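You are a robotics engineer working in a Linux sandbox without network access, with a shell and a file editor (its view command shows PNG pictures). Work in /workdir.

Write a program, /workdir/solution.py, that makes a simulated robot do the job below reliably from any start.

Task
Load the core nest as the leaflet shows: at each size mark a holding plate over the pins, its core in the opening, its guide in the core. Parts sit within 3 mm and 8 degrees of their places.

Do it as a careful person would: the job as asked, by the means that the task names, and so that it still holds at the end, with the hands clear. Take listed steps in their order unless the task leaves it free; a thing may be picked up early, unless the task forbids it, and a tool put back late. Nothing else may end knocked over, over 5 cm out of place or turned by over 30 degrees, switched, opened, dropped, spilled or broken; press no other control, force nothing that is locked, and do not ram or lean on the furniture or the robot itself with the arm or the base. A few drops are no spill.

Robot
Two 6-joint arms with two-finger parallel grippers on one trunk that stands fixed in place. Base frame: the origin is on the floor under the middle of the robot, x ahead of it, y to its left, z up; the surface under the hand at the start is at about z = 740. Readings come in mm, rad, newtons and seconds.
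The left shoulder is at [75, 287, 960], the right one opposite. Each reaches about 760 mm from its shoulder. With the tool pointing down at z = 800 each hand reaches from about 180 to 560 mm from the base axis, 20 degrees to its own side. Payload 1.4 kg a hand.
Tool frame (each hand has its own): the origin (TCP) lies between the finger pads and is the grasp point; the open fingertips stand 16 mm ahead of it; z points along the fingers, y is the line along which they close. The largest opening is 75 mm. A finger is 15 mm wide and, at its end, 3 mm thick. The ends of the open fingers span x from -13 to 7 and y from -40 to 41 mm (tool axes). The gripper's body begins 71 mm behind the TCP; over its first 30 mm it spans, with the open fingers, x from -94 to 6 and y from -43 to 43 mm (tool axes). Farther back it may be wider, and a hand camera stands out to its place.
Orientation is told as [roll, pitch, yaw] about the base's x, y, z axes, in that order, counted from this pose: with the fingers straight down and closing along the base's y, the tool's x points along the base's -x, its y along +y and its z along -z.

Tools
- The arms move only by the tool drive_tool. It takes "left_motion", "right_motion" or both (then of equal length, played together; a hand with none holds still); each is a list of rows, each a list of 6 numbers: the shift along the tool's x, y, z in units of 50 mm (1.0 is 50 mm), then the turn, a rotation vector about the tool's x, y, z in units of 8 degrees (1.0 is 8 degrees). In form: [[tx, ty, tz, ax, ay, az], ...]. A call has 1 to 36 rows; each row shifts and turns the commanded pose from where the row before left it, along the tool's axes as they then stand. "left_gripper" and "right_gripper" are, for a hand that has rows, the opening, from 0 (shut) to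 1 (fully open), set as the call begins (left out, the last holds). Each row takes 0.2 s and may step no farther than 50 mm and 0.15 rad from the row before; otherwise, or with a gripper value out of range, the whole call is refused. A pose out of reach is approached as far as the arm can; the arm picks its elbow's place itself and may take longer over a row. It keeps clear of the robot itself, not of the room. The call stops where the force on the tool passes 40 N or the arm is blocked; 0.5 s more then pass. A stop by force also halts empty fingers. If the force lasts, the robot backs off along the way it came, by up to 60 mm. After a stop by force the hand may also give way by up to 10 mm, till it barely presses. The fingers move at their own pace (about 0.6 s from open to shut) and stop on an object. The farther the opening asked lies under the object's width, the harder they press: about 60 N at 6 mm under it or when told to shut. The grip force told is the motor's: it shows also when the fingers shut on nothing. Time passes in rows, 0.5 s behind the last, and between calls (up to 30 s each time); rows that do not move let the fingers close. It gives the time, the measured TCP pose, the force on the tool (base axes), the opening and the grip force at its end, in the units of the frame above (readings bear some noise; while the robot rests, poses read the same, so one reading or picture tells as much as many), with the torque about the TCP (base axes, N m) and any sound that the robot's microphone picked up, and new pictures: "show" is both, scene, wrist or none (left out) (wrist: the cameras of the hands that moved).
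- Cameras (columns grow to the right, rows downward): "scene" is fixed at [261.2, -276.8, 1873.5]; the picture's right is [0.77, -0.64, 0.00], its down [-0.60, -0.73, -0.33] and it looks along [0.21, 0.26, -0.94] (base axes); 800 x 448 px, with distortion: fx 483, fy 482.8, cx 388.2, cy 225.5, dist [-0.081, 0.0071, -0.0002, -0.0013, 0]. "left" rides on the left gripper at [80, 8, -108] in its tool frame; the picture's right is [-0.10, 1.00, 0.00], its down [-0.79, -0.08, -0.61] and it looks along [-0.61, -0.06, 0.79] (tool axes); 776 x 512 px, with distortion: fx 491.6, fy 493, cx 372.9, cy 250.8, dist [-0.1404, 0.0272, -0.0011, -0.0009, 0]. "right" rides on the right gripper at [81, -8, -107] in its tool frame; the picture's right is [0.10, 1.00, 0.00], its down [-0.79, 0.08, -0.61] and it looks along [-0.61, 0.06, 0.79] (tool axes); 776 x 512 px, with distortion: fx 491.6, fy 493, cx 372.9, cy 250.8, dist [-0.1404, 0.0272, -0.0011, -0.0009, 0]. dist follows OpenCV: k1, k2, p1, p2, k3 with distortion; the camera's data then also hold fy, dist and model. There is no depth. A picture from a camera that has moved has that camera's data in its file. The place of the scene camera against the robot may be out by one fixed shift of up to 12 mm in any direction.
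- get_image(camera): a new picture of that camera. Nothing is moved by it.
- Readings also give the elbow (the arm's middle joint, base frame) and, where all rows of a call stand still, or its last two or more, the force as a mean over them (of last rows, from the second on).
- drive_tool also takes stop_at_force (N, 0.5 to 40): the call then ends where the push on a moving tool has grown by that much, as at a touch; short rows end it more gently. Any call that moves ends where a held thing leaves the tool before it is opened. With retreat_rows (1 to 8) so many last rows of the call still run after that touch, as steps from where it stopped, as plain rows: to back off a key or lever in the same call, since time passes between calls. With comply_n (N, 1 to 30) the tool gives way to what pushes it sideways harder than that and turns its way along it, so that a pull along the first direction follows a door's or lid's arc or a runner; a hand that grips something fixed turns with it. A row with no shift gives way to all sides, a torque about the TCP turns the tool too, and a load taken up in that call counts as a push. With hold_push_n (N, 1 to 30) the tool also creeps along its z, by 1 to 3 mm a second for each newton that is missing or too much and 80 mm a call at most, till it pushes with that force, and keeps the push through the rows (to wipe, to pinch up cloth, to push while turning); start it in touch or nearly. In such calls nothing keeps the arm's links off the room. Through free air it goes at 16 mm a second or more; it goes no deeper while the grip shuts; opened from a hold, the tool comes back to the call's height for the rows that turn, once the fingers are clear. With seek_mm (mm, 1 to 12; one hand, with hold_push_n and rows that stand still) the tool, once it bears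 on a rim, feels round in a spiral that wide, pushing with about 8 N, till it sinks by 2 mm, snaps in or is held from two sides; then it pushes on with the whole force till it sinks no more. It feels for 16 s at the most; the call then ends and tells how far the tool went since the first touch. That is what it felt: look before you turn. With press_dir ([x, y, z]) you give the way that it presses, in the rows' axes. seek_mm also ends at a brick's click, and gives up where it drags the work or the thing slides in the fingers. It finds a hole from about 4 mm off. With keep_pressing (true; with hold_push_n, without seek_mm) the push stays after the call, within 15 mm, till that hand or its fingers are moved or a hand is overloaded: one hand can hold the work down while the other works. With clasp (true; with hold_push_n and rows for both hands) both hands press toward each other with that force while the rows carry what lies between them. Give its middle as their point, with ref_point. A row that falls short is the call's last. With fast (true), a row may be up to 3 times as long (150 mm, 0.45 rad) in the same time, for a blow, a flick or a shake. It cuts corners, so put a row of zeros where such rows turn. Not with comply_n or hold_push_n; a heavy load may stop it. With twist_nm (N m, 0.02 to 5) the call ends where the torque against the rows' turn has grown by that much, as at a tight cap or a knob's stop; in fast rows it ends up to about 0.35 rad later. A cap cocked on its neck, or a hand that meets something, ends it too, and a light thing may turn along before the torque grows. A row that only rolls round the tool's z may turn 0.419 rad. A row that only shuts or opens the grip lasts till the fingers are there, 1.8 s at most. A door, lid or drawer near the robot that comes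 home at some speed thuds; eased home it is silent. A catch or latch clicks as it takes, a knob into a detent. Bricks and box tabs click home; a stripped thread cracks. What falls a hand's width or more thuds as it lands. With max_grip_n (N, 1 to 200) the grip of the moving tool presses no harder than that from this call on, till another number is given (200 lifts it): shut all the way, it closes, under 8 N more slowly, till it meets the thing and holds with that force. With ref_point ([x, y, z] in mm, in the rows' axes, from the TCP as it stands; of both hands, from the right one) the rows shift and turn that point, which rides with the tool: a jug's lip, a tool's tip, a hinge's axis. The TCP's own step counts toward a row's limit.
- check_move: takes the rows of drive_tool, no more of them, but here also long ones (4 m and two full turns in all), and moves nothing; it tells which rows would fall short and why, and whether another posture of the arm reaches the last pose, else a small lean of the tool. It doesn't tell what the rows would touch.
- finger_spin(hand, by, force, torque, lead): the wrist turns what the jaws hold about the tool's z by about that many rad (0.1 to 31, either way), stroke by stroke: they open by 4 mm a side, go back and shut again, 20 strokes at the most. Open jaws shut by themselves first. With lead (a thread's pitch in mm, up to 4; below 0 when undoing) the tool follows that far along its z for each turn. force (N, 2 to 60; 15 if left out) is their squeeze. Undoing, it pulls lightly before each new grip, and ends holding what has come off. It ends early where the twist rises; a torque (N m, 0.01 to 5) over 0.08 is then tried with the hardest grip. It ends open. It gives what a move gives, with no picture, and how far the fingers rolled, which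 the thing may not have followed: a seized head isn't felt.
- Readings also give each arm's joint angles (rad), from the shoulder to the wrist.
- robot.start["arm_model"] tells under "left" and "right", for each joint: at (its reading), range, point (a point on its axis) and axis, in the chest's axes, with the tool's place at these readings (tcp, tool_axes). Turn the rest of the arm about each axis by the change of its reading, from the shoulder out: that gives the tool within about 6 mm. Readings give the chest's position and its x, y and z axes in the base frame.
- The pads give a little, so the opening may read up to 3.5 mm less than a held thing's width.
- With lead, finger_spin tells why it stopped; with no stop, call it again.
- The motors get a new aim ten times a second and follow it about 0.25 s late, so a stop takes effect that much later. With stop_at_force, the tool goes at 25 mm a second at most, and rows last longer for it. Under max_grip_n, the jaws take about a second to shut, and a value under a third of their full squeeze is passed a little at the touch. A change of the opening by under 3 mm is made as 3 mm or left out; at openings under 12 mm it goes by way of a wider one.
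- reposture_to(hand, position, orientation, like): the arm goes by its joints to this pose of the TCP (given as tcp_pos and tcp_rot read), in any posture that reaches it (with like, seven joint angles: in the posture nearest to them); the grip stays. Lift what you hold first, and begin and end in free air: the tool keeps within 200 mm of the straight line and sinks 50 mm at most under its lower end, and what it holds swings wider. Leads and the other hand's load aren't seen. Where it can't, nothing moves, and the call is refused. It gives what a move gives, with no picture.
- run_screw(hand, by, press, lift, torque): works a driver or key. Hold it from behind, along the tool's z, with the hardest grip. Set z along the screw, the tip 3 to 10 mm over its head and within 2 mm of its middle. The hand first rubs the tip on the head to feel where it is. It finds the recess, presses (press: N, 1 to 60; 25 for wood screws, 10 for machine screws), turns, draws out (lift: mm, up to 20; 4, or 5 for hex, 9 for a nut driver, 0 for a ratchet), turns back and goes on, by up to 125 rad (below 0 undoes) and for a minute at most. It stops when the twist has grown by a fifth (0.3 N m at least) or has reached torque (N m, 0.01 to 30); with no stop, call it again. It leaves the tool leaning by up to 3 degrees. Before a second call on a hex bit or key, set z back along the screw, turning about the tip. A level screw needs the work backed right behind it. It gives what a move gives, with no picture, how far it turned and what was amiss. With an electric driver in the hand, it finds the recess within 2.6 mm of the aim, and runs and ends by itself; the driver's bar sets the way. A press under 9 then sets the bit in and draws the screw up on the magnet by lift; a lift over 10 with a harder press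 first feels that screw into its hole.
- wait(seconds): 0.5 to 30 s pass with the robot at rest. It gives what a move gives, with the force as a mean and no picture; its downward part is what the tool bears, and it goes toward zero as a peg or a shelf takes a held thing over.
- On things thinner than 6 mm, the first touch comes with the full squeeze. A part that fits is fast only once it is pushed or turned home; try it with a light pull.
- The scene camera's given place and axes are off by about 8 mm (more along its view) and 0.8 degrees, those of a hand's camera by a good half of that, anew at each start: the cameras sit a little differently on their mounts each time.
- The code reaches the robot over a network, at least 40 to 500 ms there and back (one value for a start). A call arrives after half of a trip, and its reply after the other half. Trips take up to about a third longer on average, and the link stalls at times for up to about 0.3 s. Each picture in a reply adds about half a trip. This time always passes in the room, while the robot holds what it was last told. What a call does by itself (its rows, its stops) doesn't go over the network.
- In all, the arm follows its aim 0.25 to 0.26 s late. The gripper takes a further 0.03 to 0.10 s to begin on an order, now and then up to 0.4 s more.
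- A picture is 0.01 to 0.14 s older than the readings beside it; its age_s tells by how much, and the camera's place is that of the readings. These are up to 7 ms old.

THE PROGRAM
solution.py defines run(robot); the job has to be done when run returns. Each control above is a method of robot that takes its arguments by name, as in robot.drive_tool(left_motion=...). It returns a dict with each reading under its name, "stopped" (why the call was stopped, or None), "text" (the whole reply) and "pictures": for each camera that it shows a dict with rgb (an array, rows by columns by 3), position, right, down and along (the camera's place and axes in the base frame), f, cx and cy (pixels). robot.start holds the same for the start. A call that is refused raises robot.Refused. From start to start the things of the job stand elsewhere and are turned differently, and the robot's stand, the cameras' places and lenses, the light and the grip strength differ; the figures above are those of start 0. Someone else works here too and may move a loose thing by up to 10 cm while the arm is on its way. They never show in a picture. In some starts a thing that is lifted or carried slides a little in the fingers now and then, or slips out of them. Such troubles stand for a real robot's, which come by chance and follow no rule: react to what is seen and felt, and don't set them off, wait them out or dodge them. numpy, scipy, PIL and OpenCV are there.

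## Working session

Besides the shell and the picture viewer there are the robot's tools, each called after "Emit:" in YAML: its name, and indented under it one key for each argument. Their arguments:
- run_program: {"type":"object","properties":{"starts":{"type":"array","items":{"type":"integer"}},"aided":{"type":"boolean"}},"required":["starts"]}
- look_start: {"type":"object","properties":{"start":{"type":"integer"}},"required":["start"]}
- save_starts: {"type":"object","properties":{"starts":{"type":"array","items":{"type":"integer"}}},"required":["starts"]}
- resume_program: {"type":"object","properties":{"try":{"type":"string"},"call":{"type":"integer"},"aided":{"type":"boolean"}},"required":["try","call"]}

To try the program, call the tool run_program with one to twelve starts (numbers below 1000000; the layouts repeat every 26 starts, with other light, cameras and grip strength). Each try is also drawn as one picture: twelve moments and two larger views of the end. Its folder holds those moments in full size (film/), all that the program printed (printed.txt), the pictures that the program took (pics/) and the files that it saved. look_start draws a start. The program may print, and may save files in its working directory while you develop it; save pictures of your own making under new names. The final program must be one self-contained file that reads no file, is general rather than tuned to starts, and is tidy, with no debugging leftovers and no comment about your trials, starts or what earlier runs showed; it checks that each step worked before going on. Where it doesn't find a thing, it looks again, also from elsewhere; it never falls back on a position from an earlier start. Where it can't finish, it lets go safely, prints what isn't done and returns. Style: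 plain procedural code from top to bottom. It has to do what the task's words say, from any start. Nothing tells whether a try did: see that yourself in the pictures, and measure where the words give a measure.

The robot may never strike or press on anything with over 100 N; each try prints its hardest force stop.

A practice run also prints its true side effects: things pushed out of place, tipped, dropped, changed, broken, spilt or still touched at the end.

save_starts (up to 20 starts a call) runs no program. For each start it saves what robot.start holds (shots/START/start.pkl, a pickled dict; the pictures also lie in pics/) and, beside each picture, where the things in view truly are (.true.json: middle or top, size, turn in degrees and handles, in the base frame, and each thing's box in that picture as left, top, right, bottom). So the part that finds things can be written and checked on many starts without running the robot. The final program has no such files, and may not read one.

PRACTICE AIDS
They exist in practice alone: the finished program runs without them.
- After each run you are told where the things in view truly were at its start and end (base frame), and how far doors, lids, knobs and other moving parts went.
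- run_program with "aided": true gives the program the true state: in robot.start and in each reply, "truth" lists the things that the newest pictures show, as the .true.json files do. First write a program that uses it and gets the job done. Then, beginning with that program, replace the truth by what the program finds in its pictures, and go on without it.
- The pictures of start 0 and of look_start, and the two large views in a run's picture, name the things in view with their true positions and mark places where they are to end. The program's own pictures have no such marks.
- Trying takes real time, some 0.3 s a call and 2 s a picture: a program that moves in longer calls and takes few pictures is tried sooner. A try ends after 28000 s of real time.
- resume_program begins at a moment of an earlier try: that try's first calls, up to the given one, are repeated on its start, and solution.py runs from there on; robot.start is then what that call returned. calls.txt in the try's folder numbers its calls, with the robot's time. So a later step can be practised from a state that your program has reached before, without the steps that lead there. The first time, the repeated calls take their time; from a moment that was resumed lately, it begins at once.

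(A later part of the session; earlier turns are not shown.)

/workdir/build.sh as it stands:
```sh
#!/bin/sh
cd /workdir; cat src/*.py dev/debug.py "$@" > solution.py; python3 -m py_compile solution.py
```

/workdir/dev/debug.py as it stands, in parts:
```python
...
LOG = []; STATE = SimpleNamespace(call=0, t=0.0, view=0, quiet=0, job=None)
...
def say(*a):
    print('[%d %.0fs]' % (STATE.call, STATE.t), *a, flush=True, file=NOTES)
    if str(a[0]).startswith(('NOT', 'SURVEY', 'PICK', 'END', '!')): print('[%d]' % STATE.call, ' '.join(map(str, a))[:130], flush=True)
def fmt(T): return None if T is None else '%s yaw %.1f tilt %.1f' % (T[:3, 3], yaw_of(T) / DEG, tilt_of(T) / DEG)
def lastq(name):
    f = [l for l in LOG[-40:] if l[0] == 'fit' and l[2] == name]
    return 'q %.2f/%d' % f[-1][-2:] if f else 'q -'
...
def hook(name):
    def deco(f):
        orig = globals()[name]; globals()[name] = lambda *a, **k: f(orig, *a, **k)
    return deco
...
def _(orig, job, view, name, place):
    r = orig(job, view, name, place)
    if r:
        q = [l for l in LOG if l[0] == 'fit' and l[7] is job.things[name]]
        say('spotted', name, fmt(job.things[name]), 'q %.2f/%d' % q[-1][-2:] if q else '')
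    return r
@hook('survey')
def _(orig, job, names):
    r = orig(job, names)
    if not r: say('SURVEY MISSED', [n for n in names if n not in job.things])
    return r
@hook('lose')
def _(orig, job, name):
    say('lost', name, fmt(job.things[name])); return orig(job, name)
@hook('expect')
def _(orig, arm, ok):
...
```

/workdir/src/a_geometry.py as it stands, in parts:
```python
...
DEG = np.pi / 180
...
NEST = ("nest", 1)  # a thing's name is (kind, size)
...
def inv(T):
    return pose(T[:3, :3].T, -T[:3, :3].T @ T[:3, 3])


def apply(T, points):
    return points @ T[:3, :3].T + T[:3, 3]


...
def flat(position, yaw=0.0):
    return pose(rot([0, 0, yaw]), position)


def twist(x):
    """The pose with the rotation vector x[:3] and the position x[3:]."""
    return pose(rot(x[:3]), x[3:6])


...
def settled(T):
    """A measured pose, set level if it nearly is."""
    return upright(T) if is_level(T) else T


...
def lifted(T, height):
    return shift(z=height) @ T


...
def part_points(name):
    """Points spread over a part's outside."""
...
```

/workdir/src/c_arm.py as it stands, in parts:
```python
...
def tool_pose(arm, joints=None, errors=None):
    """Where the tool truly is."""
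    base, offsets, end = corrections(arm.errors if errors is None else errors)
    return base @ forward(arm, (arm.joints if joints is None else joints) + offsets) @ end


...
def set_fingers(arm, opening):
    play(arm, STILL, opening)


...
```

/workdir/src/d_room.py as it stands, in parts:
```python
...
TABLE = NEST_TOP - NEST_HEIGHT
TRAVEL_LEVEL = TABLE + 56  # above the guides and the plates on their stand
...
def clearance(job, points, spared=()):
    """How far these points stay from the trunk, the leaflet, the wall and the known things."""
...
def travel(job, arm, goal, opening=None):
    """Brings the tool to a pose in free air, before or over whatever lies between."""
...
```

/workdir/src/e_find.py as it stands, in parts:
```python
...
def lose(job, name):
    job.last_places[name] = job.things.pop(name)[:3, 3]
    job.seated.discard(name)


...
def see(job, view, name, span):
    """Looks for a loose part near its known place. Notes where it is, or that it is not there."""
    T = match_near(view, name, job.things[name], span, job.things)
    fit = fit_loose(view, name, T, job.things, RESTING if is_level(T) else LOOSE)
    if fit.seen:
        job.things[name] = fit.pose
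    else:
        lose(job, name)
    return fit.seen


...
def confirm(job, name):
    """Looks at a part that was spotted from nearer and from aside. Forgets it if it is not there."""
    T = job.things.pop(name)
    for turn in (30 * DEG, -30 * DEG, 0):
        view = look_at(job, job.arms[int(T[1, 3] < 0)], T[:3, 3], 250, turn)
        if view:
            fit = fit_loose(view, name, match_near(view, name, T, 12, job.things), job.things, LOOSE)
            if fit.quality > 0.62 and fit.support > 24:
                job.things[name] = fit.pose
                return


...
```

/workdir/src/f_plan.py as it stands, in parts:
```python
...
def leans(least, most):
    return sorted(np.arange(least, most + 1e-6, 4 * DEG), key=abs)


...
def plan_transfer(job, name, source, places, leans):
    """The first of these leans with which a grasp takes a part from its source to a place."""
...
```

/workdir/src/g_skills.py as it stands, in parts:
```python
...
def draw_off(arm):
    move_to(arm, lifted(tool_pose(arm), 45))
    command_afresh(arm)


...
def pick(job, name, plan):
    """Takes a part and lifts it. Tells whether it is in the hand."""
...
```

```bash
cd /workdir && export OMP_NUM_THREADS=1; python3 - <<'EOF'
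def sub(f,a,b):
    s=open(f).read(); assert s.count(a)==1,(f,a,s.count(a)); open(f,'w').write(s.replace(a,b))
sub('src/e_find.py','''    T = job.things.pop(name)
    for turn''','''    T = job.things[name]
    for turn''')
sub('src/e_find.py','''                job.things[name] = fit.pose
                return

''','''                job.things[name] = fit.pose
                return
    del job.things[name]

''')
sub('dev/debug.py','''    r = orig(job, view, name, place)
    if r:
        q = [l for l in LOG if l[0] == 'fit' and l[7] is job.things[name]]
        say('spotted', name, fmt(job.things[name]), 'q %.2f/%d' % q[-1][-2:] if q else '')
    return r
''','''    orig(job, view, name, place)
    if name in job.things: say('spotted', name, fmt(job.things[name]), qof(job.things[name]))
    elif name in job.last_places: say('  not in view', view.picture['call'], place)
def qof(T):
    q = [l for l in LOG if l[0] == 'fit' and l[7] is T]
    return 'q %.2f/%d' % q[-1][-2:] if q else ''
@hook('confirm')
def _(orig, job, name):
    say('  candidate', name, fmt(job.things[name]), qof(job.things[name])); orig(job, name)
    if name not in job.things: say('NOT CONFIRMED', name, lastq(name))
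@hook('plan_laying')
def _(orig, job, name):
    p = orig(job, name); say('LAY', name, p and (p.arm.hand, round(p.lean / DEG), p.end[:2, 3])); return p
''')
EOF
cat > dev/x9.py <<'EOF'
# deliberate drops, then the normal recovery
STATE.dropped = set(); STATE.rng = None
@hook('advance')
def _(orig, job, name):
    if STATE.rng is None: STATE.rng = np.random.default_rng(int(job.arms[0].robot.start['pictures']['left']['rgb'].sum()))
    rng = STATE.rng
    if name in STATE.dropped or name not in job.things: return orig(job, name)
    STATE.dropped.add(name)
    if rng.random() > {'plate': 0.3, 'core': 0.6, 'guide': 0.4}[name[0]]: return orig(job, name)
    src = settled(job.things[name]); nest = job.things[NEST]; plan = None
    lay = name[0] != 'plate' and rng.random() < 0.55
    for _ in range(25):
        if lay:
            T = nest @ flat((rng.uniform(-150, 420), rng.uniform(-210, 40), 0), rng.uniform(0, 6.3)) @ twist([0, LYING[name[0]], 0, 0, 0, 0])
            T = lifted(T, TABLE + 6 - apply(T, part_points(name))[:, 2].min())
            if clearance(job, apply(T, part_points(name)), [name]) < 5: continue
        else:
            side = -1 if name[0] == 'plate' else 1
            T = nest @ flat((side * rng.uniform(-100, 330), rng.uniform(-120, 10), 0), rng.uniform(0, 6.3))
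            T[2, 3] = TRAVEL_LEVEL + 20
        plan = plan_transfer(job, name, src, [(0, T)], leans(-48 * DEG if lay else 0, 56 * DEG))
        if plan: break
    if plan is None or not pick(job, name, plan): return
    arm = plan.arm
    travel(job, arm, plan.end @ inv(arm.in_hand))
    job.things[name], arm.held = tool_pose(arm) @ arm.in_hand, None
    say('! DROP', name, 'laid' if lay else 'high', fmt(job.things[name]))
    set_fingers(arm, arm.opening + 10); lose(job, name); draw_off(arm)
EOF
./build.sh dev/x9.py
```

```text
(no output)
```

Emit:
run_program:
  starts: [30,31,32,33,37,39,40,41,43,46,47,48]
  aided: true

```text
start 30: the program ran to its end; ended at 1138 s after 448 calls; force stops 0; side effects: none; picture: runs/021_start30/film.png
truly, at the start (base frame, mm): small bore holding plate middle [464.0, 283.0, 773.0], turned -78.0 degrees; small square core middle [457.0, -515.0, 753.0], turned -63.0 degrees; small bore guide middle [463.0, -441.0, 762.0], turned -138.0 degrees; medium bore holding plate middle [469.0, 435.0, 773.0], turned -104.0 degrees; medium square core middle [578.0, -291.0, 753.0], turned -116.0 degrees; medium bore guide middle [393.0, -273.0, 762.0], turned -115.0 degrees; large bore holding plate middle [587.0, 355.0, 773.0], turned -47.0 degrees; large square core middle [608.0, -416.0, 753.0], turned -60.0 degrees; large bore guide middle [475.0, -342.0, 762.0], turned -53.0 degrees; coil keeper middle [505.0, -665.0, 749.0], turned -90.0 degrees; blue coil middle [505.0, -765.0, 750.0], turned 16.0 degrees
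truly, at the end (base frame, mm): 
[164] ! DROP ('core', 0) laid [ 451.4 -388.8  766.3] yaw 33.6 tilt 90.5
[226] ! DROP ('core', 1) high [ 458.  -267.9  816.5] yaw -40.5 tilt 0.3
[274] ! DROP ('core', 2) laid [363.1 -39.2 775.6] yaw 115.4 tilt 90.1
[372] NOT SEEN ('guide', 1) 14 q 0.00/92
[372] PICK FAILED 29.5
[410] NOT SEEN ('guide', 2) 14 q 0.00/94
[410] PICK FAILED 30.0
Not done: the medium guide is not seated.
[448] END cpu 220

start 31: the program ran to its end; ended at 938 s after 441 calls; force stops 0; side effects: none; picture: runs/021_start31/film.png
truly, at the start (base frame, mm): small bore holding plate middle [464.0, 283.0, 773.0], turned -78.0 degrees; small square core middle [417.0, -545.0, 753.0], turned 69.0 degrees; small bore guide middle [530.0, -315.0, 762.0], turned -97.0 degrees; medium bore holding plate middle [502.0, 434.0, 773.0], turned -131.0 degrees; medium square core middle [643.0, -312.0, 753.0], turned 39.0 degrees; medium bore guide middle [301.0, -183.0, 762.0], turned -60.0 degrees; large bore holding plate middle [571.0, 337.0, 773.0], turned -68.0 degrees; large square core middle [553.0, -430.0, 753.0], turned -97.0 degrees; large bore guide middle [436.0, -318.0, 762.0], turned 39.0 degrees; coil keeper middle [505.0, -665.0, 749.0], turned -90.0 degrees; blue coil middle [505.0, -765.0, 750.0], turned 16.0 degrees
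truly, at the end (base frame, mm): small bore holding plate middle [502.0, 100.0, 787.0], turned -90.0 degrees; small square core middle [502.0, 100.0, 795.0], turned 90.0 degrees; small bore guide middle [503.0, 100.0, 810.0], turned -77.0 degrees; medium bore holding plate middle [502.0, -25.0, 787.0], turned 90.0 degrees; medium square core middle [502.0, -26.0, 795.0], turned 0.0 degrees; medium bore guide middle [502.0, -26.0, 810.0], turned -77.0 degrees; large bore holding plate middle [502.0, -150.0, 787.0], turned -90.0 degrees; large square core middle [503.0, -150.0, 795.0], turned -90.0 degrees; large bore guide middle [503.0, -150.0, 810.0], turned -31.0 degrees; coil keeper middle [505.0, -665.0, 749.0], turned -90.0 degrees; blue coil middle [505.0, -765.0, 750.0], turned 16.0 degrees; red coil middle [605.0, -670.0, 750.0], turned 16.0 degrees; yellow coil middle [595.0, -750.0, 750.0], turned 39.0 degrees
[149] ! DROP ('core', 0) high [ 491.5 -236.   814.8] yaw 62.5 tilt 0.5
[212] ! DROP ('core', 1) high [ 439.  -260.8  816.4] yaw 44.9 tilt 0.2
[255] ! DROP ('core', 2) high [ 482.7 -171.3  814.7] yaw 9.8 tilt 0.4
[288] NOT SEEN ('guide', 0) 14 q 0.00/90
[288] PICK FAILED 29.6
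[312] NOT SEEN ('guide', 0) 14 q 0.00/87
[312] PICK FAILED 29.6
[377] ! DROP ('guide', 2) laid [ 344.7 -162.7  764. ] yaw 28.8 tilt 79.1
[441] END cpu 60

start 32: the program ran to its end; ended at 1148 s after 458 calls; force stops 0; side effects: none; picture: runs/021_start32/film.png
truly, at the start (base frame, mm): small bore holding plate middle [464.0, 233.0, 773.0], turned -78.0 degrees; small square core middle [524.0, -511.0, 753.0], turned 155.0 degrees; small bore guide middle [326.0, -392.0, 762.0], turned 166.0 degrees; medium bore holding plate middle [481.0, 373.0, 773.0], turned -125.0 degrees; medium square core middle [550.0, -420.0, 753.0], turned 168.0 degrees; medium bore guide middle [263.0, -272.0, 762.0], turned 151.0 degrees; large bore holding plate middle [553.0, 293.0, 773.0], turned -34.0 degrees; large square core middle [654.0, -417.0, 753.0], turned -45.0 degrees; large bore guide middle [476.0, -429.0, 762.0], turned -63.0 degrees
truly, at the end (base frame, mm): small bore holding plate middle [502.0, 50.0, 787.0], turned -90.0 degrees; small square core middle [343.0, -285.0, 761.0], turned 176.0 degrees; small bore guide middle [326.0, -392.0, 762.0], turned 166.0 degrees; medium bore holding plate middle [502.0, -75.0, 787.0], turned 90.0 degrees; medium square core middle [503.0, -74.0, 795.0], turned 0.0 degrees; medium bore guide middle [263.0, -272.0, 762.0], turned 151.0 degrees; large bore holding plate middle [502.0, -200.0, 787.0], turned -90.0 degrees; large square core middle [503.0, -200.0, 795.0], turned 90.0 degrees; large bore guide middle [503.0, -200.0, 810.0], turned -18.0 degrees; coil keeper middle [505.0, -715.0, 749.0], turned -90.0 degrees; blue coil middle [505.0, -815.0, 750.0], turned 16.0 degrees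; red coil middle [605.0, -720.0, 750.0], turned 16.0 degrees
[66] SURVEY MISSED [('guide', 1)]
[78] ! DROP ('plate', 0) high [472.7 187.8 815.7] yaw -7.6 tilt 0.4
[211] ! DROP ('core', 0) laid [ 337.1 -307.1  767.8] yaw 82.6 tilt 90.2
[223] NOT SEEN ('core', 0) 14 q 0.38/89
[223] PICK FAILED 56.0
[233] NOT SEEN ('core', 0) 14 q 0.40/82
[233] PICK FAILED 56.0
[243] NOT SEEN ('core', 0) 14 q 0.40/85
[243] PICK FAILED 56.0
[253] NOT SEEN ('core', 0) 14 q 0.41/82
[253] PICK FAILED 56.0
[263] NOT SEEN ('core', 0) 14 q 0.39/82
[263] PICK FAILED 56.0
[271] NOT SEEN ('core', 0) 14 q 0.43/86
[271] PICK FAILED 56.0
[315] NOTE drive_tool ['stopped in row 8 (right hand): the held thing left the tool; the commanded pose is now the measured one']
[315] ! mishap right ('core', 2) 47.6 stopped in row 8 (right hand): the held thing left the tool; the commanded pose is now the measure
[396] SURVEY MISSED [('guide', 1)]
[428] SURVEY MISSED [('guide', 1)]
Not done: the small core is not seated.
Not done: the small guide is not seated.
Not done: the medium guide is not seated.
[458] END cpu 190

start 33: the program ran to its end; ended at 888 s after 465 calls; force stops 0; side effects: none; picture: runs/021_start33/film.png
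truly, at the start (base frame, mm): small bore holding plate middle [464.0, 233.0, 773.0], turned -78.0 degrees; small square core middle [579.0, -503.0, 753.0], turned -126.0 degrees; small bore guide middle [404.0, -485.0, 762.0], turned 3.0 degrees; medium bore holding plate middle [490.0, 371.0, 773.0], turned -114.0 degrees; medium square core middle [482.0, -373.0, 753.0], turned 48.0 degrees; medium bore guide middle [374.0, -214.0, 762.0], turned -88.0 degrees; large bore holding plate middle [579.0, 278.0, 773.0], turned -59.0 degrees; large square core middle [631.0, -362.0, 753.0], turned 138.0 degrees; large bore guide middle [298.0, -335.0, 762.0], turned -15.0 degrees; coil keeper middle [505.0, -715.0, 749.0], turned -90.0 degrees
truly, at the end (base frame, mm): small bore holding plate middle [502.0, 49.0, 787.0], turned -90.0 degrees; small square core middle [503.0, 50.0, 795.0], turned 90.0 degrees; small bore guide middle [503.0, 50.0, 810.0], turned -74.0 degrees; medium bore holding plate middle [502.0, -75.0, 787.0], turned -90.0 degrees; medium square core middle [502.0, -75.0, 795.0], turned 0.0 degrees; medium bore guide middle [502.0, -75.0, 810.0], turned 38.0 degrees; large bore holding plate middle [502.0, -200.0, 787.0], turned -90.0 degrees; large square core middle [503.0, -200.0, 795.0], turned -90.0 degrees; large bore guide middle [503.0, -200.0, 810.0], turned -77.0 degrees; coil keeper middle [505.0, -715.0, 749.0], turned -90.0 degrees; blue coil middle [505.0, -815.0, 750.0], turned 16.0 degrees; red coil middle [605.0, -720.0, 750.0], turned 16.0 degrees
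[93] ! DROP ('plate', 1) high [423.6 207.7 815.5] yaw -167.8 tilt 0.7
[271] ! DROP ('core', 2) laid [ 491.9 -441.6  775.5] yaw 89.4 tilt 90.4
[377] ! DROP ('guide', 1) high [412.    5.4 814.6] yaw -65.1 tilt 0.3
[465] END cpu 62

start 37: the program ran to its end; ended at 874 s after 482 calls; force stops 0; side effects: none; picture: runs/021_start37/film.png
truly, at the start (base frame, mm): small bore holding plate middle [464.0, 183.0, 773.0], turned -78.0 degrees; small square core middle [501.0, -567.0, 753.0], turned 22.0 degrees; small bore guide middle [282.0, -603.0, 762.0], turned -118.0 degrees; medium bore holding plate middle [485.0, 325.0, 773.0], turned -97.0 degrees; medium square core middle [622.0, -447.0, 753.0], turned 7.0 degrees; medium bore guide middle [526.0, -396.0, 762.0], turned -54.0 degrees; large bore holding plate middle [581.0, 259.0, 773.0], turned -79.0 degrees; large square core middle [739.0, -476.0, 753.0], turned -56.0 degrees; large bore guide middle [324.0, -474.0, 762.0], turned 165.0 degrees
truly, at the end (base frame, mm): small bore holding plate middle [502.0, -1.0, 787.0], turned -90.0 degrees; small square core middle [502.0, -1.0, 795.0], turned 90.0 degrees; small bore guide middle [502.0, -1.0, 810.0], turned 30.0 degrees; medium bore holding plate middle [502.0, -125.0, 787.0], turned 90.0 degrees; medium square core middle [502.0, -125.0, 795.0], turned 90.0 degrees; medium bore guide middle [503.0, -124.0, 810.0], turned -10.0 degrees; large bore holding plate middle [502.0, -250.0, 787.0], turned -90.0 degrees; large square core middle [503.0, -250.0, 795.0], turned -90.0 degrees; large bore guide middle [503.0, -249.0, 810.0], turned -72.0 degrees; coil keeper middle [505.0, -765.0, 749.0], turned -90.0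 degrees; blue coil middle [505.0, -865.0, 750.0], turned 16.0 degrees; red coil middle [605.0, -770.0, 750.0], turned 16.0 degrees
[282] NOTE drive_tool ['stopped in row 10 (right hand): the held thing left the tool; the commanded pose is now the measured one']
[282] ! mishap right ('core', 2) 0.0 stopped in row 10 (right hand): the held thing left the tool; the commanded pose is now the measure
[324] NOT LOWERED 20 q 0.74/121 q 0.70/92 base [-1.   1.7  1.4] end [1.2 0.6 9. ] F [4.4, -0.1, 1.9]
[352] ! DROP ('guide', 0) laid [ 367.5 -318.3  755.7] yaw -4.3 tilt 79.5
[443] ! DROP ('guide', 2) high [ 482.9 -265.5  815.7] yaw 79.4 tilt 0.3
[482] END cpu 61

start 39: the program ran to its end; ended at 1120 s after 569 calls; force stops 0; side effects: none; picture: runs/021_start39/film.png
truly, at the start (base frame, mm): small bore holding plate middle [464.0, 333.0, 773.0], turned -78.0 degrees; small square core middle [536.0, -427.0, 753.0], turned 76.0 degrees; small bore guide middle [461.0, -348.0, 762.0], turned -175.0 degrees; medium bore holding plate middle [497.0, 475.0, 773.0], turned -101.0 degrees; medium square core middle [541.0, -240.0, 753.0], turned -93.0 degrees; medium bore guide middle [421.0, -242.0, 762.0], turned -126.0 degrees; large bore holding plate middle [569.0, 381.0, 773.0], turned -64.0 degrees; large square core middle [642.0, -257.0, 753.0], turned 130.0 degrees; large bore guide middle [337.0, -201.0, 762.0], turned 104.0 degrees; coil keeper middle [505.0, -615.0, 749.0], turned -90.0 degrees; blue coil middle [505.0, -715.0, 750.0], turned 16.0 degrees; red coil middle [605.0, -620.0, 750.0], turned 16.0 degrees
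truly, at the end (base frame, mm): small bore holding plate middle [502.0, 150.0, 787.0], turned -90.0 degrees; small square core middle [502.0, 150.0, 795.0], turned -1.0 degrees; small bore guide middle [502.0, 150.0, 810.0], turned 2.0 degrees; medium bore holding plate middle [502.0, 25.0, 787.0], turned -90.0 degrees; medium square core middle [502.0, 24.0, 795.0], turned 90.0 degrees; medium bore guide middle [502.0, 25.0, 810.0], turned -157.0 degrees; large bore holding plate middle [502.0, -100.0, 787.0], turned 90.0 degrees; large square core middle [502.0, -100.0, 795.0], turned -90.0 degrees; large bore guide middle [502.0, -100.0, 810.0], turned -152.0 degrees; coil keeper middle [505.0, -615.0, 749.0], turned -90.0 degrees; blue coil middle [505.0, -715.0, 750.0], turned 16.0 degrees; red coil middle [605.0, -620.0, 750.0], turned 16.0 degrees
[118] NOT SEEN ('plate', 2) 14 q 0.08/117
[118] PICK FAILED 37.0
[157] NOT LOWERED 20 q 0.72/118 q 0.89/36 base [-2.9  3.9 -1.1] end [ 2.   1.  17.6] F [6.1, 2.3, -1.6]
[182] NOT LOWERED 20 q 0.73/118 q 0.86/36 base [-2.1  2.5 -1. ] end [ 1.2 -0.1 17.2] F [0.7, -0.1, 5.9]
[214] ! DROP ('core', 0) high [ 494.9 -280.9  813.3] yaw -56.5 tilt 0.6
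[229] NOT SEEN ('core', 0) 4 q 0.59/133
[229] PICK FAILED 56.2
[297] ! DROP ('core', 1) laid [409.1 -31.7 771.1] yaw -6.9 tilt 90.5
[327] NOT SEEN ('core', 1) 10 q 0.12/128
[372] ! DROP ('core', 2) laid [ 406.5 -397.7  774.9] yaw -136.6 tilt 90.2
[425] NOT SEEN ('guide', 0) 14 q 0.00/94
[425] PICK FAILED 29.8
[482] ! DROP ('guide', 1) high [401.1 -43.3 814. ] yaw 119.9 tilt 0.5
[569] END cpu 109

start 40: the program ran to its end; ended at 874 s after 407 calls; force stops 0; side effects: none; picture: runs/021_start40/film.png
truly, at the start (base frame, mm): small bore holding plate middle [481.0, 283.0, 773.0], turned -78.0 degrees; small square core middle [535.0, -479.0, 753.0], turned 111.0 degrees; small bore guide middle [558.0, -372.0, 762.0], turned -102.0 degrees; medium bore holding plate middle [484.0, 425.0, 773.0], turned -109.0 degrees; medium square core middle [573.0, -292.0, 753.0], turned -94.0 degrees; medium bore guide middle [424.0, -355.0, 762.0], turned 39.0 degrees; large bore holding plate middle [574.0, 351.0, 773.0], turned -63.0 degrees; large square core middle [630.0, -374.0, 753.0], turned 172.0 degrees; large bore guide middle [270.0, -404.0, 762.0], turned -11.0 degrees; coil keeper middle [505.0, -665.0, 749.0], turned -90.0 degrees; blue coil middle [505.0, -765.0, 750.0], turned 16.0 degrees
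truly, at the end (base frame, mm): small bore holding plate middle [502.0, 99.0, 787.0], turned -90.0 degrees; small square core middle [503.0, 100.0, 795.0], turned -90.0 degrees; small bore guide middle [503.0, 100.0, 810.0], turned -92.0 degrees; medium bore holding plate middle [502.0, -25.0, 787.0], turned -90.0 degrees; medium square core middle [503.0, -26.0, 795.0], turned -90.0 degrees; medium bore guide middle [502.0, -26.0, 810.0], turned 81.0 degrees; large bore holding plate middle [502.0, -150.0, 787.0], turned -90.0 degrees; large square core middle [502.0, -150.0, 795.0], turned -90.0 degrees; large bore guide middle [502.0, -150.0, 810.0], turned 166.0 degrees; coil keeper middle [505.0, -665.0, 749.0], turned -90.0 degrees; blue coil middle [505.0, -765.0, 750.0], turned 16.0 degrees; red coil middle [605.0, -670.0, 750.0], turned 16.0 degrees; yellow coil middle [595.0, -750.0, 750.0], turned 39.0 degrees
[120] NOTE drive_tool ['stopped in row 5 (left hand): the held thing left the tool; the commanded pose is now the measured one']
[120] ! mishap left ('plate', 2) 0.0 stopped in row 5 (left hand): the held thing left the tool; the commanded pose is now the measured 
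[311] NOT SEEN ('guide', 0) 14 q 0.01/89
[311] PICK FAILED 29.9
[407] END cpu 40

start 41: the program ran to its end; ended at 1311 s after 602 calls; force stops 0; side effects: none; picture: runs/021_start41/film.png
truly, at the start (base frame, mm): small bore holding plate middle [464.0, 183.0, 773.0], turned -78.0 degrees; small square core middle [486.0, -551.0, 753.0], turned 66.0 degrees; small bore guide middle [396.0, -393.0, 762.0], turned -84.0 degrees; medium bore holding plate middle [495.0, 331.0, 773.0], turned -121.0 degrees; medium square core middle [550.0, -406.0, 753.0], turned -7.0 degrees; medium bore guide middle [306.0, -216.0, 762.0], turned 165.0 degrees; large bore holding plate middle [570.0, 238.0, 773.0], turned -52.0 degrees; large square core middle [683.0, -452.0, 753.0], turned -110.0 degrees; large bore guide middle [329.0, -374.0, 762.0], turned -71.0 degrees
truly, at the end (base frame, mm): small bore holding plate middle [502.0, 0.0, 787.0], turned 90.0 degrees; small square core middle [503.0, 0.0, 795.0], turned 90.0 degrees; small bore guide middle [502.0, 0.0, 810.0], turned -103.0 degrees; medium bore holding plate middle [501.0, -125.0, 787.0], turned -90.0 degrees; medium square core middle [501.0, -126.0, 795.0], turned 0.0 degrees; medium bore guide middle [500.0, -125.0, 810.0], turned 155.0 degrees; large bore holding plate middle [502.0, -250.0, 787.0], turned -90.0 degrees; large square core middle [335.0, -500.0, 769.0], turned 155.0 degrees; large bore guide middle [329.0, -374.0, 762.0], turned -71.0 degrees; coil keeper middle [505.0, -765.0, 749.0], turned -90.0 degrees; blue coil middle [505.0, -865.0, 750.0], turned 16.0 degrees; red coil middle [605.0, -770.0, 750.0], turned 16.0 degrees
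[64] ! DROP ('plate', 0) high [ 431.7 -147.1  818.7] yaw -36.4 tilt 0.6
[159] ! DROP ('plate', 2) high [506.9 167.5 815.8] yaw -14.7 tilt 0.4
[218] NOT LOWERED 20 q 0.68/121 q 0.81/43 base [ 1.2 -0.7 -2.3] end [ 1.5  0.1 19.3] F [2.9, 0.3, 1.7]
[243] NOT LOWERED 20 q 0.68/121 q 0.80/45 base [ 0.9  1.4 -2.9] end [ 4.5 -0.1 19.7] F [4.0, 0.8, 0.3]
[268] NOT LOWERED 20 q 0.67/121 q 0.81/42 base [ 0.4  0.9 -3. ] end [ 0.3  0.5 13.2] F [-1.7, 0.2, 9.3]
[297] ! DROP ('core', 0) laid [ 453.5 -497.2  768.7] yaw 52.9 tilt 89.9
[358] NOT LOWERED 20 q 0.58/59 q 0.56/159 base [-1.1  0.8  3.6] end [ 0.5  0.4 24.1] F [0.3, -0.9, 2.7]
[419] ! DROP ('core', 2) laid [ 346.6 -477.9  776.4] yaw -115.5 tilt 90.6
[428] NOT SEEN ('core', 2) 14 q 0.42/78
[428] PICK FAILED 72.2
[436] NOT SEEN ('core', 2) 14 q 0.40/78
[436] PICK FAILED 71.9
[444] NOT SEEN ('core', 2) 14 q 0.41/78
[444] PICK FAILED 72.2
[452] NOT SEEN ('core', 2) 14 q 0.42/77
[452] PICK FAILED 71.9
[460] NOT SEEN ('core', 2) 14 q 0.42/76
[460] PICK FAILED 71.9
[468] NOT SEEN ('core', 2) 14 q 0.41/75
[468] PICK FAILED 71.6
[484] ! DROP ('guide', 0) high [ 399.5 -405.6  816.1] yaw -20.0 tilt 0.4
[546] ! DROP ('guide', 1) high [ 517.6 -188.4  814.3] yaw -67.4 tilt 0.3
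Not done: the large core is not seated.
Not done: the large guide is not seated.
[602] END cpu 260

start 43: the program ran to its end; ended at 973 s after 520 calls; force stops 0; side effects: none; picture: runs/021_start43/film.png
truly, at the start (base frame, mm): small bore holding plate middle [464.0, 283.0, 773.0], turned -78.0 degrees; small square core middle [498.0, -449.0, 753.0], turned 108.0 degrees; small bore guide middle [281.0, -469.0, 762.0], turned 62.0 degrees; medium bore holding plate middle [477.0, 431.0, 773.0], turned -100.0 degrees; medium square core middle [554.0, -303.0, 753.0], turned 108.0 degrees; medium bore guide middle [345.0, -203.0, 762.0], turned -154.0 degrees; large bore holding plate middle [580.0, 325.0, 773.0], turned -76.0 degrees; large square core middle [633.0, -362.0, 753.0], turned 2.0 degrees; large bore guide middle [566.0, -380.0, 762.0], turned -82.0 degrees; coil keeper middle [505.0, -665.0, 749.0], turned -90.0 degrees
truly, at the end (base frame, mm): 
[243] ! DROP ('core', 1) laid [ 263.8 -315.6  769. ] yaw 0.8 tilt 90.0
[261] ! mishap right ('core', 1) 50.0 None [ 185.3 -317.3  862.6]
[264] ! mishap right ('core', 1) 49.7 None [ 175.1 -369.4  872.6]
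[267] ! mishap right ('core', 1) 49.7 None [ 131.2 -362.9  892.3]
[270] ! mishap right ('core', 1) 49.7 None [ 128.2 -364.1  958.3]
[273] ! mishap right ('core', 1) 49.7 None [ 118.5 -369.3  960.5]
[276] ! mishap right ('core', 1) 49.7 None [ 116.7 -370.5  961.8]
[279] ! mishap right ('core', 1) 49.7 None [ 115.7 -371.4  962.4]
[282] ! mishap right ('core', 1) 49.7 None [ 115.5 -371.8  963.1]
[285] ! mishap right ('core', 1) 49.7 None [ 111.6 -375.4  965.7]
[337] ! DROP ('core', 2) high [ 439.  -112.5  815.1] yaw 41.0 tilt 0.4
[429] ! DROP ('guide', 1) laid [ 478.6 -358.3  758. ] yaw -91.9 tilt 78.8
[518] END cpu 70

start 46: the program ran to its end; ended at 1090 s after 414 calls; force stops 0; side effects: none; picture: runs/021_start46/film.png
truly, at the start (base frame, mm): small bore holding plate middle [464.0, 283.0, 773.0], turned -78.0 degrees; small square core middle [532.0, -460.0, 753.0], turned 145.0 degrees; small bore guide middle [399.0, -428.0, 762.0], turned -127.0 degrees; medium bore holding plate middle [504.0, 420.0, 773.0], turned -111.0 degrees; medium square core middle [542.0, -271.0, 753.0], turned 103.0 degrees; medium bore guide middle [455.0, -287.0, 762.0], turned 130.0 degrees; large bore holding plate middle [582.0, 351.0, 773.0], turned -69.0 degrees; large square core middle [576.0, -368.0, 753.0], turned 32.0 degrees; large bore guide middle [332.0, -219.0, 762.0], turned 53.0 degrees
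truly, at the end (base frame, mm): small bore holding plate middle [502.0, 99.0, 787.0], turned -90.0 degrees; small square core middle [502.0, 100.0, 795.0], turned 0.0 degrees; small bore guide middle [502.0, 100.0, 810.0], turned -11.0 degrees; medium bore holding plate middle [502.0, -25.0, 787.0], turned -90.0 degrees; medium square core middle [503.0, -25.0, 795.0], turned 90.0 degrees; medium bore guide middle [503.0, -25.0, 810.0], turned -14.0 degrees; large bore holding plate middle [502.0, -150.0, 787.0], turned 90.0 degrees; large square core middle [399.0, -117.0, 769.0], turned 113.0 degrees; large bore guide middle [332.0, -219.0, 762.0], turned 53.0 degrees; coil keeper middle [505.0, -665.0, 749.0], turned -90.0 degrees; blue coil middle [505.0, -765.0, 750.0], turned 16.0 degrees; red coil middle [605.0, -670.0, 750.0], turned 16.0 degrees; yellow coil middle [595.0, -750.0, 750.0], turned 39.0 degrees
[193] ! DROP ('core', 1) high [ 481.7 -291.2  814.1] yaw -77.4 tilt 0.1
[241] ! DROP ('core', 2) laid [ 390.3 -115.9  776.4] yaw 110.7 tilt 90.2
[251] NOT SEEN ('core', 2) 14 q 0.39/72
[251] PICK FAILED 71.7
[259] NOT SEEN ('core', 2) 14 q 0.39/71
[259] PICK FAILED 71.7
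[267] NOT SEEN ('core', 2) 14 q 0.36/69
[267] PICK FAILED 71.7
[275] NOT SEEN ('core', 2) 14 q 0.39/72
[275] PICK FAILED 71.7
[283] NOT SEEN ('core', 2) 14 q 0.38/68
[283] PICK FAILED 71.7
[291] NOT SEEN ('core', 2) 14 q 0.41/74
[291] PICK FAILED 71.7
[353] ! DROP ('guide', 1) laid [380.3  42.5 755.2] yaw 51.0 tilt 78.6
Not done: the large core is not seated.
Not done: the large guide is not seated.
[414] END cpu 120

start 47: the program ran to its end; ended at 1042 s after 425 calls; force stops 0; side effects: none; picture: runs/021_start47/film.png
truly, at the start (base frame, mm): small bore holding plate middle [464.0, 283.0, 773.0], turned -78.0 degrees; small square core middle [423.0, -486.0, 753.0], turned 29.0 degrees; small bore guide middle [410.0, -275.0, 762.0], turned 58.0 degrees; medium bore holding plate middle [456.0, 417.0, 773.0], turned -109.0 degrees; medium square core middle [551.0, -343.0, 753.0], turned -131.0 degrees; medium bore guide middle [595.0, -235.0, 762.0], turned -106.0 degrees; large bore holding plate middle [573.0, 324.0, 773.0], turned -62.0 degrees; large square core middle [759.0, -309.0, 753.0], turned 45.0 degrees; large bore guide middle [357.0, -334.0, 762.0], turned -105.0 degrees; coil keeper middle [505.0, -665.0, 749.0], turned -90.0 degrees; blue coil middle [505.0, -765.0, 750.0], turned 16.0 degrees
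truly, at the end (base frame, mm): small bore holding plate middle [502.0, 100.0, 787.0], turned -90.0 degrees; small square core middle [353.0, -12.0, 761.0], turned 86.0 degrees; small bore guide middle [410.0, -275.0, 762.0], turned 58.0 degrees; medium bore holding plate middle [502.0, -25.0, 787.0], turned -90.0 degrees; medium square core middle [502.0, -25.0, 795.0], turned -90.0 degrees; medium bore guide middle [502.0, -26.0, 810.0], turned -91.0 degrees; large bore holding plate middle [502.0, -151.0, 787.0], turned -90.0 degrees; large square core middle [502.0, -151.0, 795.0], turned 0.0 degrees; large bore guide middle [502.0, -151.0, 810.0], turned -178.0 degrees; coil keeper middle [505.0, -665.0, 749.0], turned -90.0 degrees; blue coil middle [505.0, -765.0, 750.0], turned 16.0 degrees; red coil middle [605.0, -670.0, 750.0], turned 16.0 degrees
[130] ! DROP ('plate', 2) high [475.6 280.7 815.9] yaw 13.3 tilt 0.9
[193] NOTE drive_tool ['heard: thud', 'stopped in row 22 (right hand): the held thing left the tool; the commanded pose is now the measu
[193] ! mishap right ('core', 0) 0.0 stopped in row 22 (right hand): the held thing left the tool; the commanded pose is now the measure
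[203] NOT SEEN ('core', 0) 14 q 0.54/115
[203] PICK FAILED 56.0
[213] NOT SEEN ('core', 0) 4 q 0.50/133
[213] PICK FAILED 56.0
[223] NOT SEEN ('core', 0) 4 q 0.51/133
[223] PICK FAILED 56.0
[233] NOT SEEN ('core', 0) 4 q 0.51/133
[233] PICK FAILED 56.0
[243] NOT SEEN ('core', 0) 4 q 0.52/133
[243] PICK FAILED 56.0
[251] NOT SEEN ('core', 0) 14 q 0.53/92
[251] PICK FAILED 56.0
[259] NOT SEEN ('core', 0) 14 q 0.60/89
[259] PICK FAILED 56.0
[298] NOT CONFIRMED ('core', 2) q 1.00/120
[302] NOT CONFIRMED ('core', 2) q 0.99/144
[304] NOT CONFIRMED ('core', 2) q 0.99/144
Not done: the small core is not seated.
Not done: the small guide is not seated.
[425] END cpu 138

start 48: the program ran to its end; ended at 1115 s after 416 calls; force stops 1, the hardest at 47 N; side effects: none; picture: runs/021_start48/film.png
truly, at the start (base frame, mm): small bore holding plate middle [464.0, 283.0, 773.0], turned -78.0 degrees; small square core middle [575.0, -448.0, 753.0], turned -76.0 degrees; small bore guide middle [269.0, -428.0, 762.0], turned 47.0 degrees; medium bore holding plate middle [473.0, 441.0, 773.0], turned -108.0 degrees; medium square core middle [567.0, -278.0, 753.0], turned -40.0 degrees; medium bore guide middle [314.0, -270.0, 762.0], turned -113.0 degrees; large bore holding plate middle [564.0, 376.0, 773.0], turned -43.0 degrees; large square core middle [698.0, -315.0, 753.0], turned 165.0 degrees; large bore guide middle [467.0, -445.0, 762.0], turned 19.0 degrees
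truly, at the end (base frame, mm): small bore holding plate middle [502.0, 99.0, 787.0], turned -90.0 degrees; small square core middle [341.0, -30.0, 761.0], turned 120.0 degrees; small bore guide middle [269.0, -428.0, 762.0], turned 47.0 degrees; medium bore holding plate middle [502.0, -26.0, 787.0], turned -90.0 degrees; medium square core middle [503.0, -25.0, 795.0], turned -90.0 degrees; medium bore guide middle [502.0, -26.0, 810.0], turned -175.0 degrees; large bore holding plate middle [502.0, -150.0, 787.0], turned -90.0 degrees; large square core middle [425.0, -406.0, 769.0], turned -173.0 degrees; large bore guide middle [467.0, -445.0, 762.0], turned 19.0 degrees; coil keeper middle [505.0, -665.0, 749.0], turned -90.0 degrees; blue coil middle [505.0, -765.0, 750.0], turned 16.0 degrees
[79] ! DROP ('plate', 1) high [415.3 232.2 813.7] yaw -118.1 tilt 0.6
[130] NOT SEEN ('plate', 2) 14 q 0.00/139
[130] PICK FAILED 37.0
[172] ! DROP ('core', 0) laid [344.5 -36.4 766.4] yaw 28.6 tilt 90.0
[184] NOT SEEN ('core', 0) 4 q 0.56/133
[184] PICK FAILED 56.2
[192] NOT SEEN ('core', 0) 14 q 0.58/91
[192] PICK FAILED 56.2
[200] NOT SEEN ('core', 0) 14 q 0.56/87
[200] PICK FAILED 56.2
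[208] NOT SEEN ('core', 0) 14 q 0.56/87
[208] PICK FAILED 56.2
[216] NOT SEEN ('core', 0) 14 q 0.60/87
[216] PICK FAILED 56.2
[224] NOT SEEN ('core', 0) 14 q 0.60/94
[224] PICK FAILED 56.2
[243] ! DROP ('core', 1) laid [ 297.5 -415.1  770.9] yaw 45.4 tilt 90.4
[265] ! mishap right ('core', 1) 50.1 None [ 205.5 -398.2  866.1]
[267] NOTE drive_tool ['stopped in row 25 (right hand): the force on the tool passed its limit at 47 N (the readings are from after the 
[267] ! mishap right ('core', 1) 49.8 stopped in row 25 (right hand): the force on the tool passed its limit at 47 N (the readings are f
[337] ! DROP ('core', 2) laid [ 437.  -430.1  776.2] yaw 101.4 tilt 90.4
[346] NOT SEEN ('core', 2) 14 q 0.27/88
[346] PICK FAILED 72.5
[352] NOT SEEN ('core', 2) 14 q 0.22/89
[352] PICK FAILED 72.2
[358] NOT SEEN ('core', 2) 14 q 0.26/87
[358] PICK FAILED 71.8
[364] NOT SEEN ('core', 2) 14 q 0.27/85
[364] PICK FAILED 72.1
[370] NOT SEEN ('core', 2) 14 q 0.24/89
[370] PICK FAILED 72.5
[376] NOT SEEN ('core', 2) 14 q 0.25/87
[376] PICK FAILED 72.3
[382] NOT SEEN ('guide', 1) 14 q 0.05/97
[382] PICK FAILED 30.0
Not done: the small core is not seated.
Not done: the large core is not seated.
Not done: the small guide is not seated.
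Not done: the large guide is not seated.
[415] END cpu 188
```

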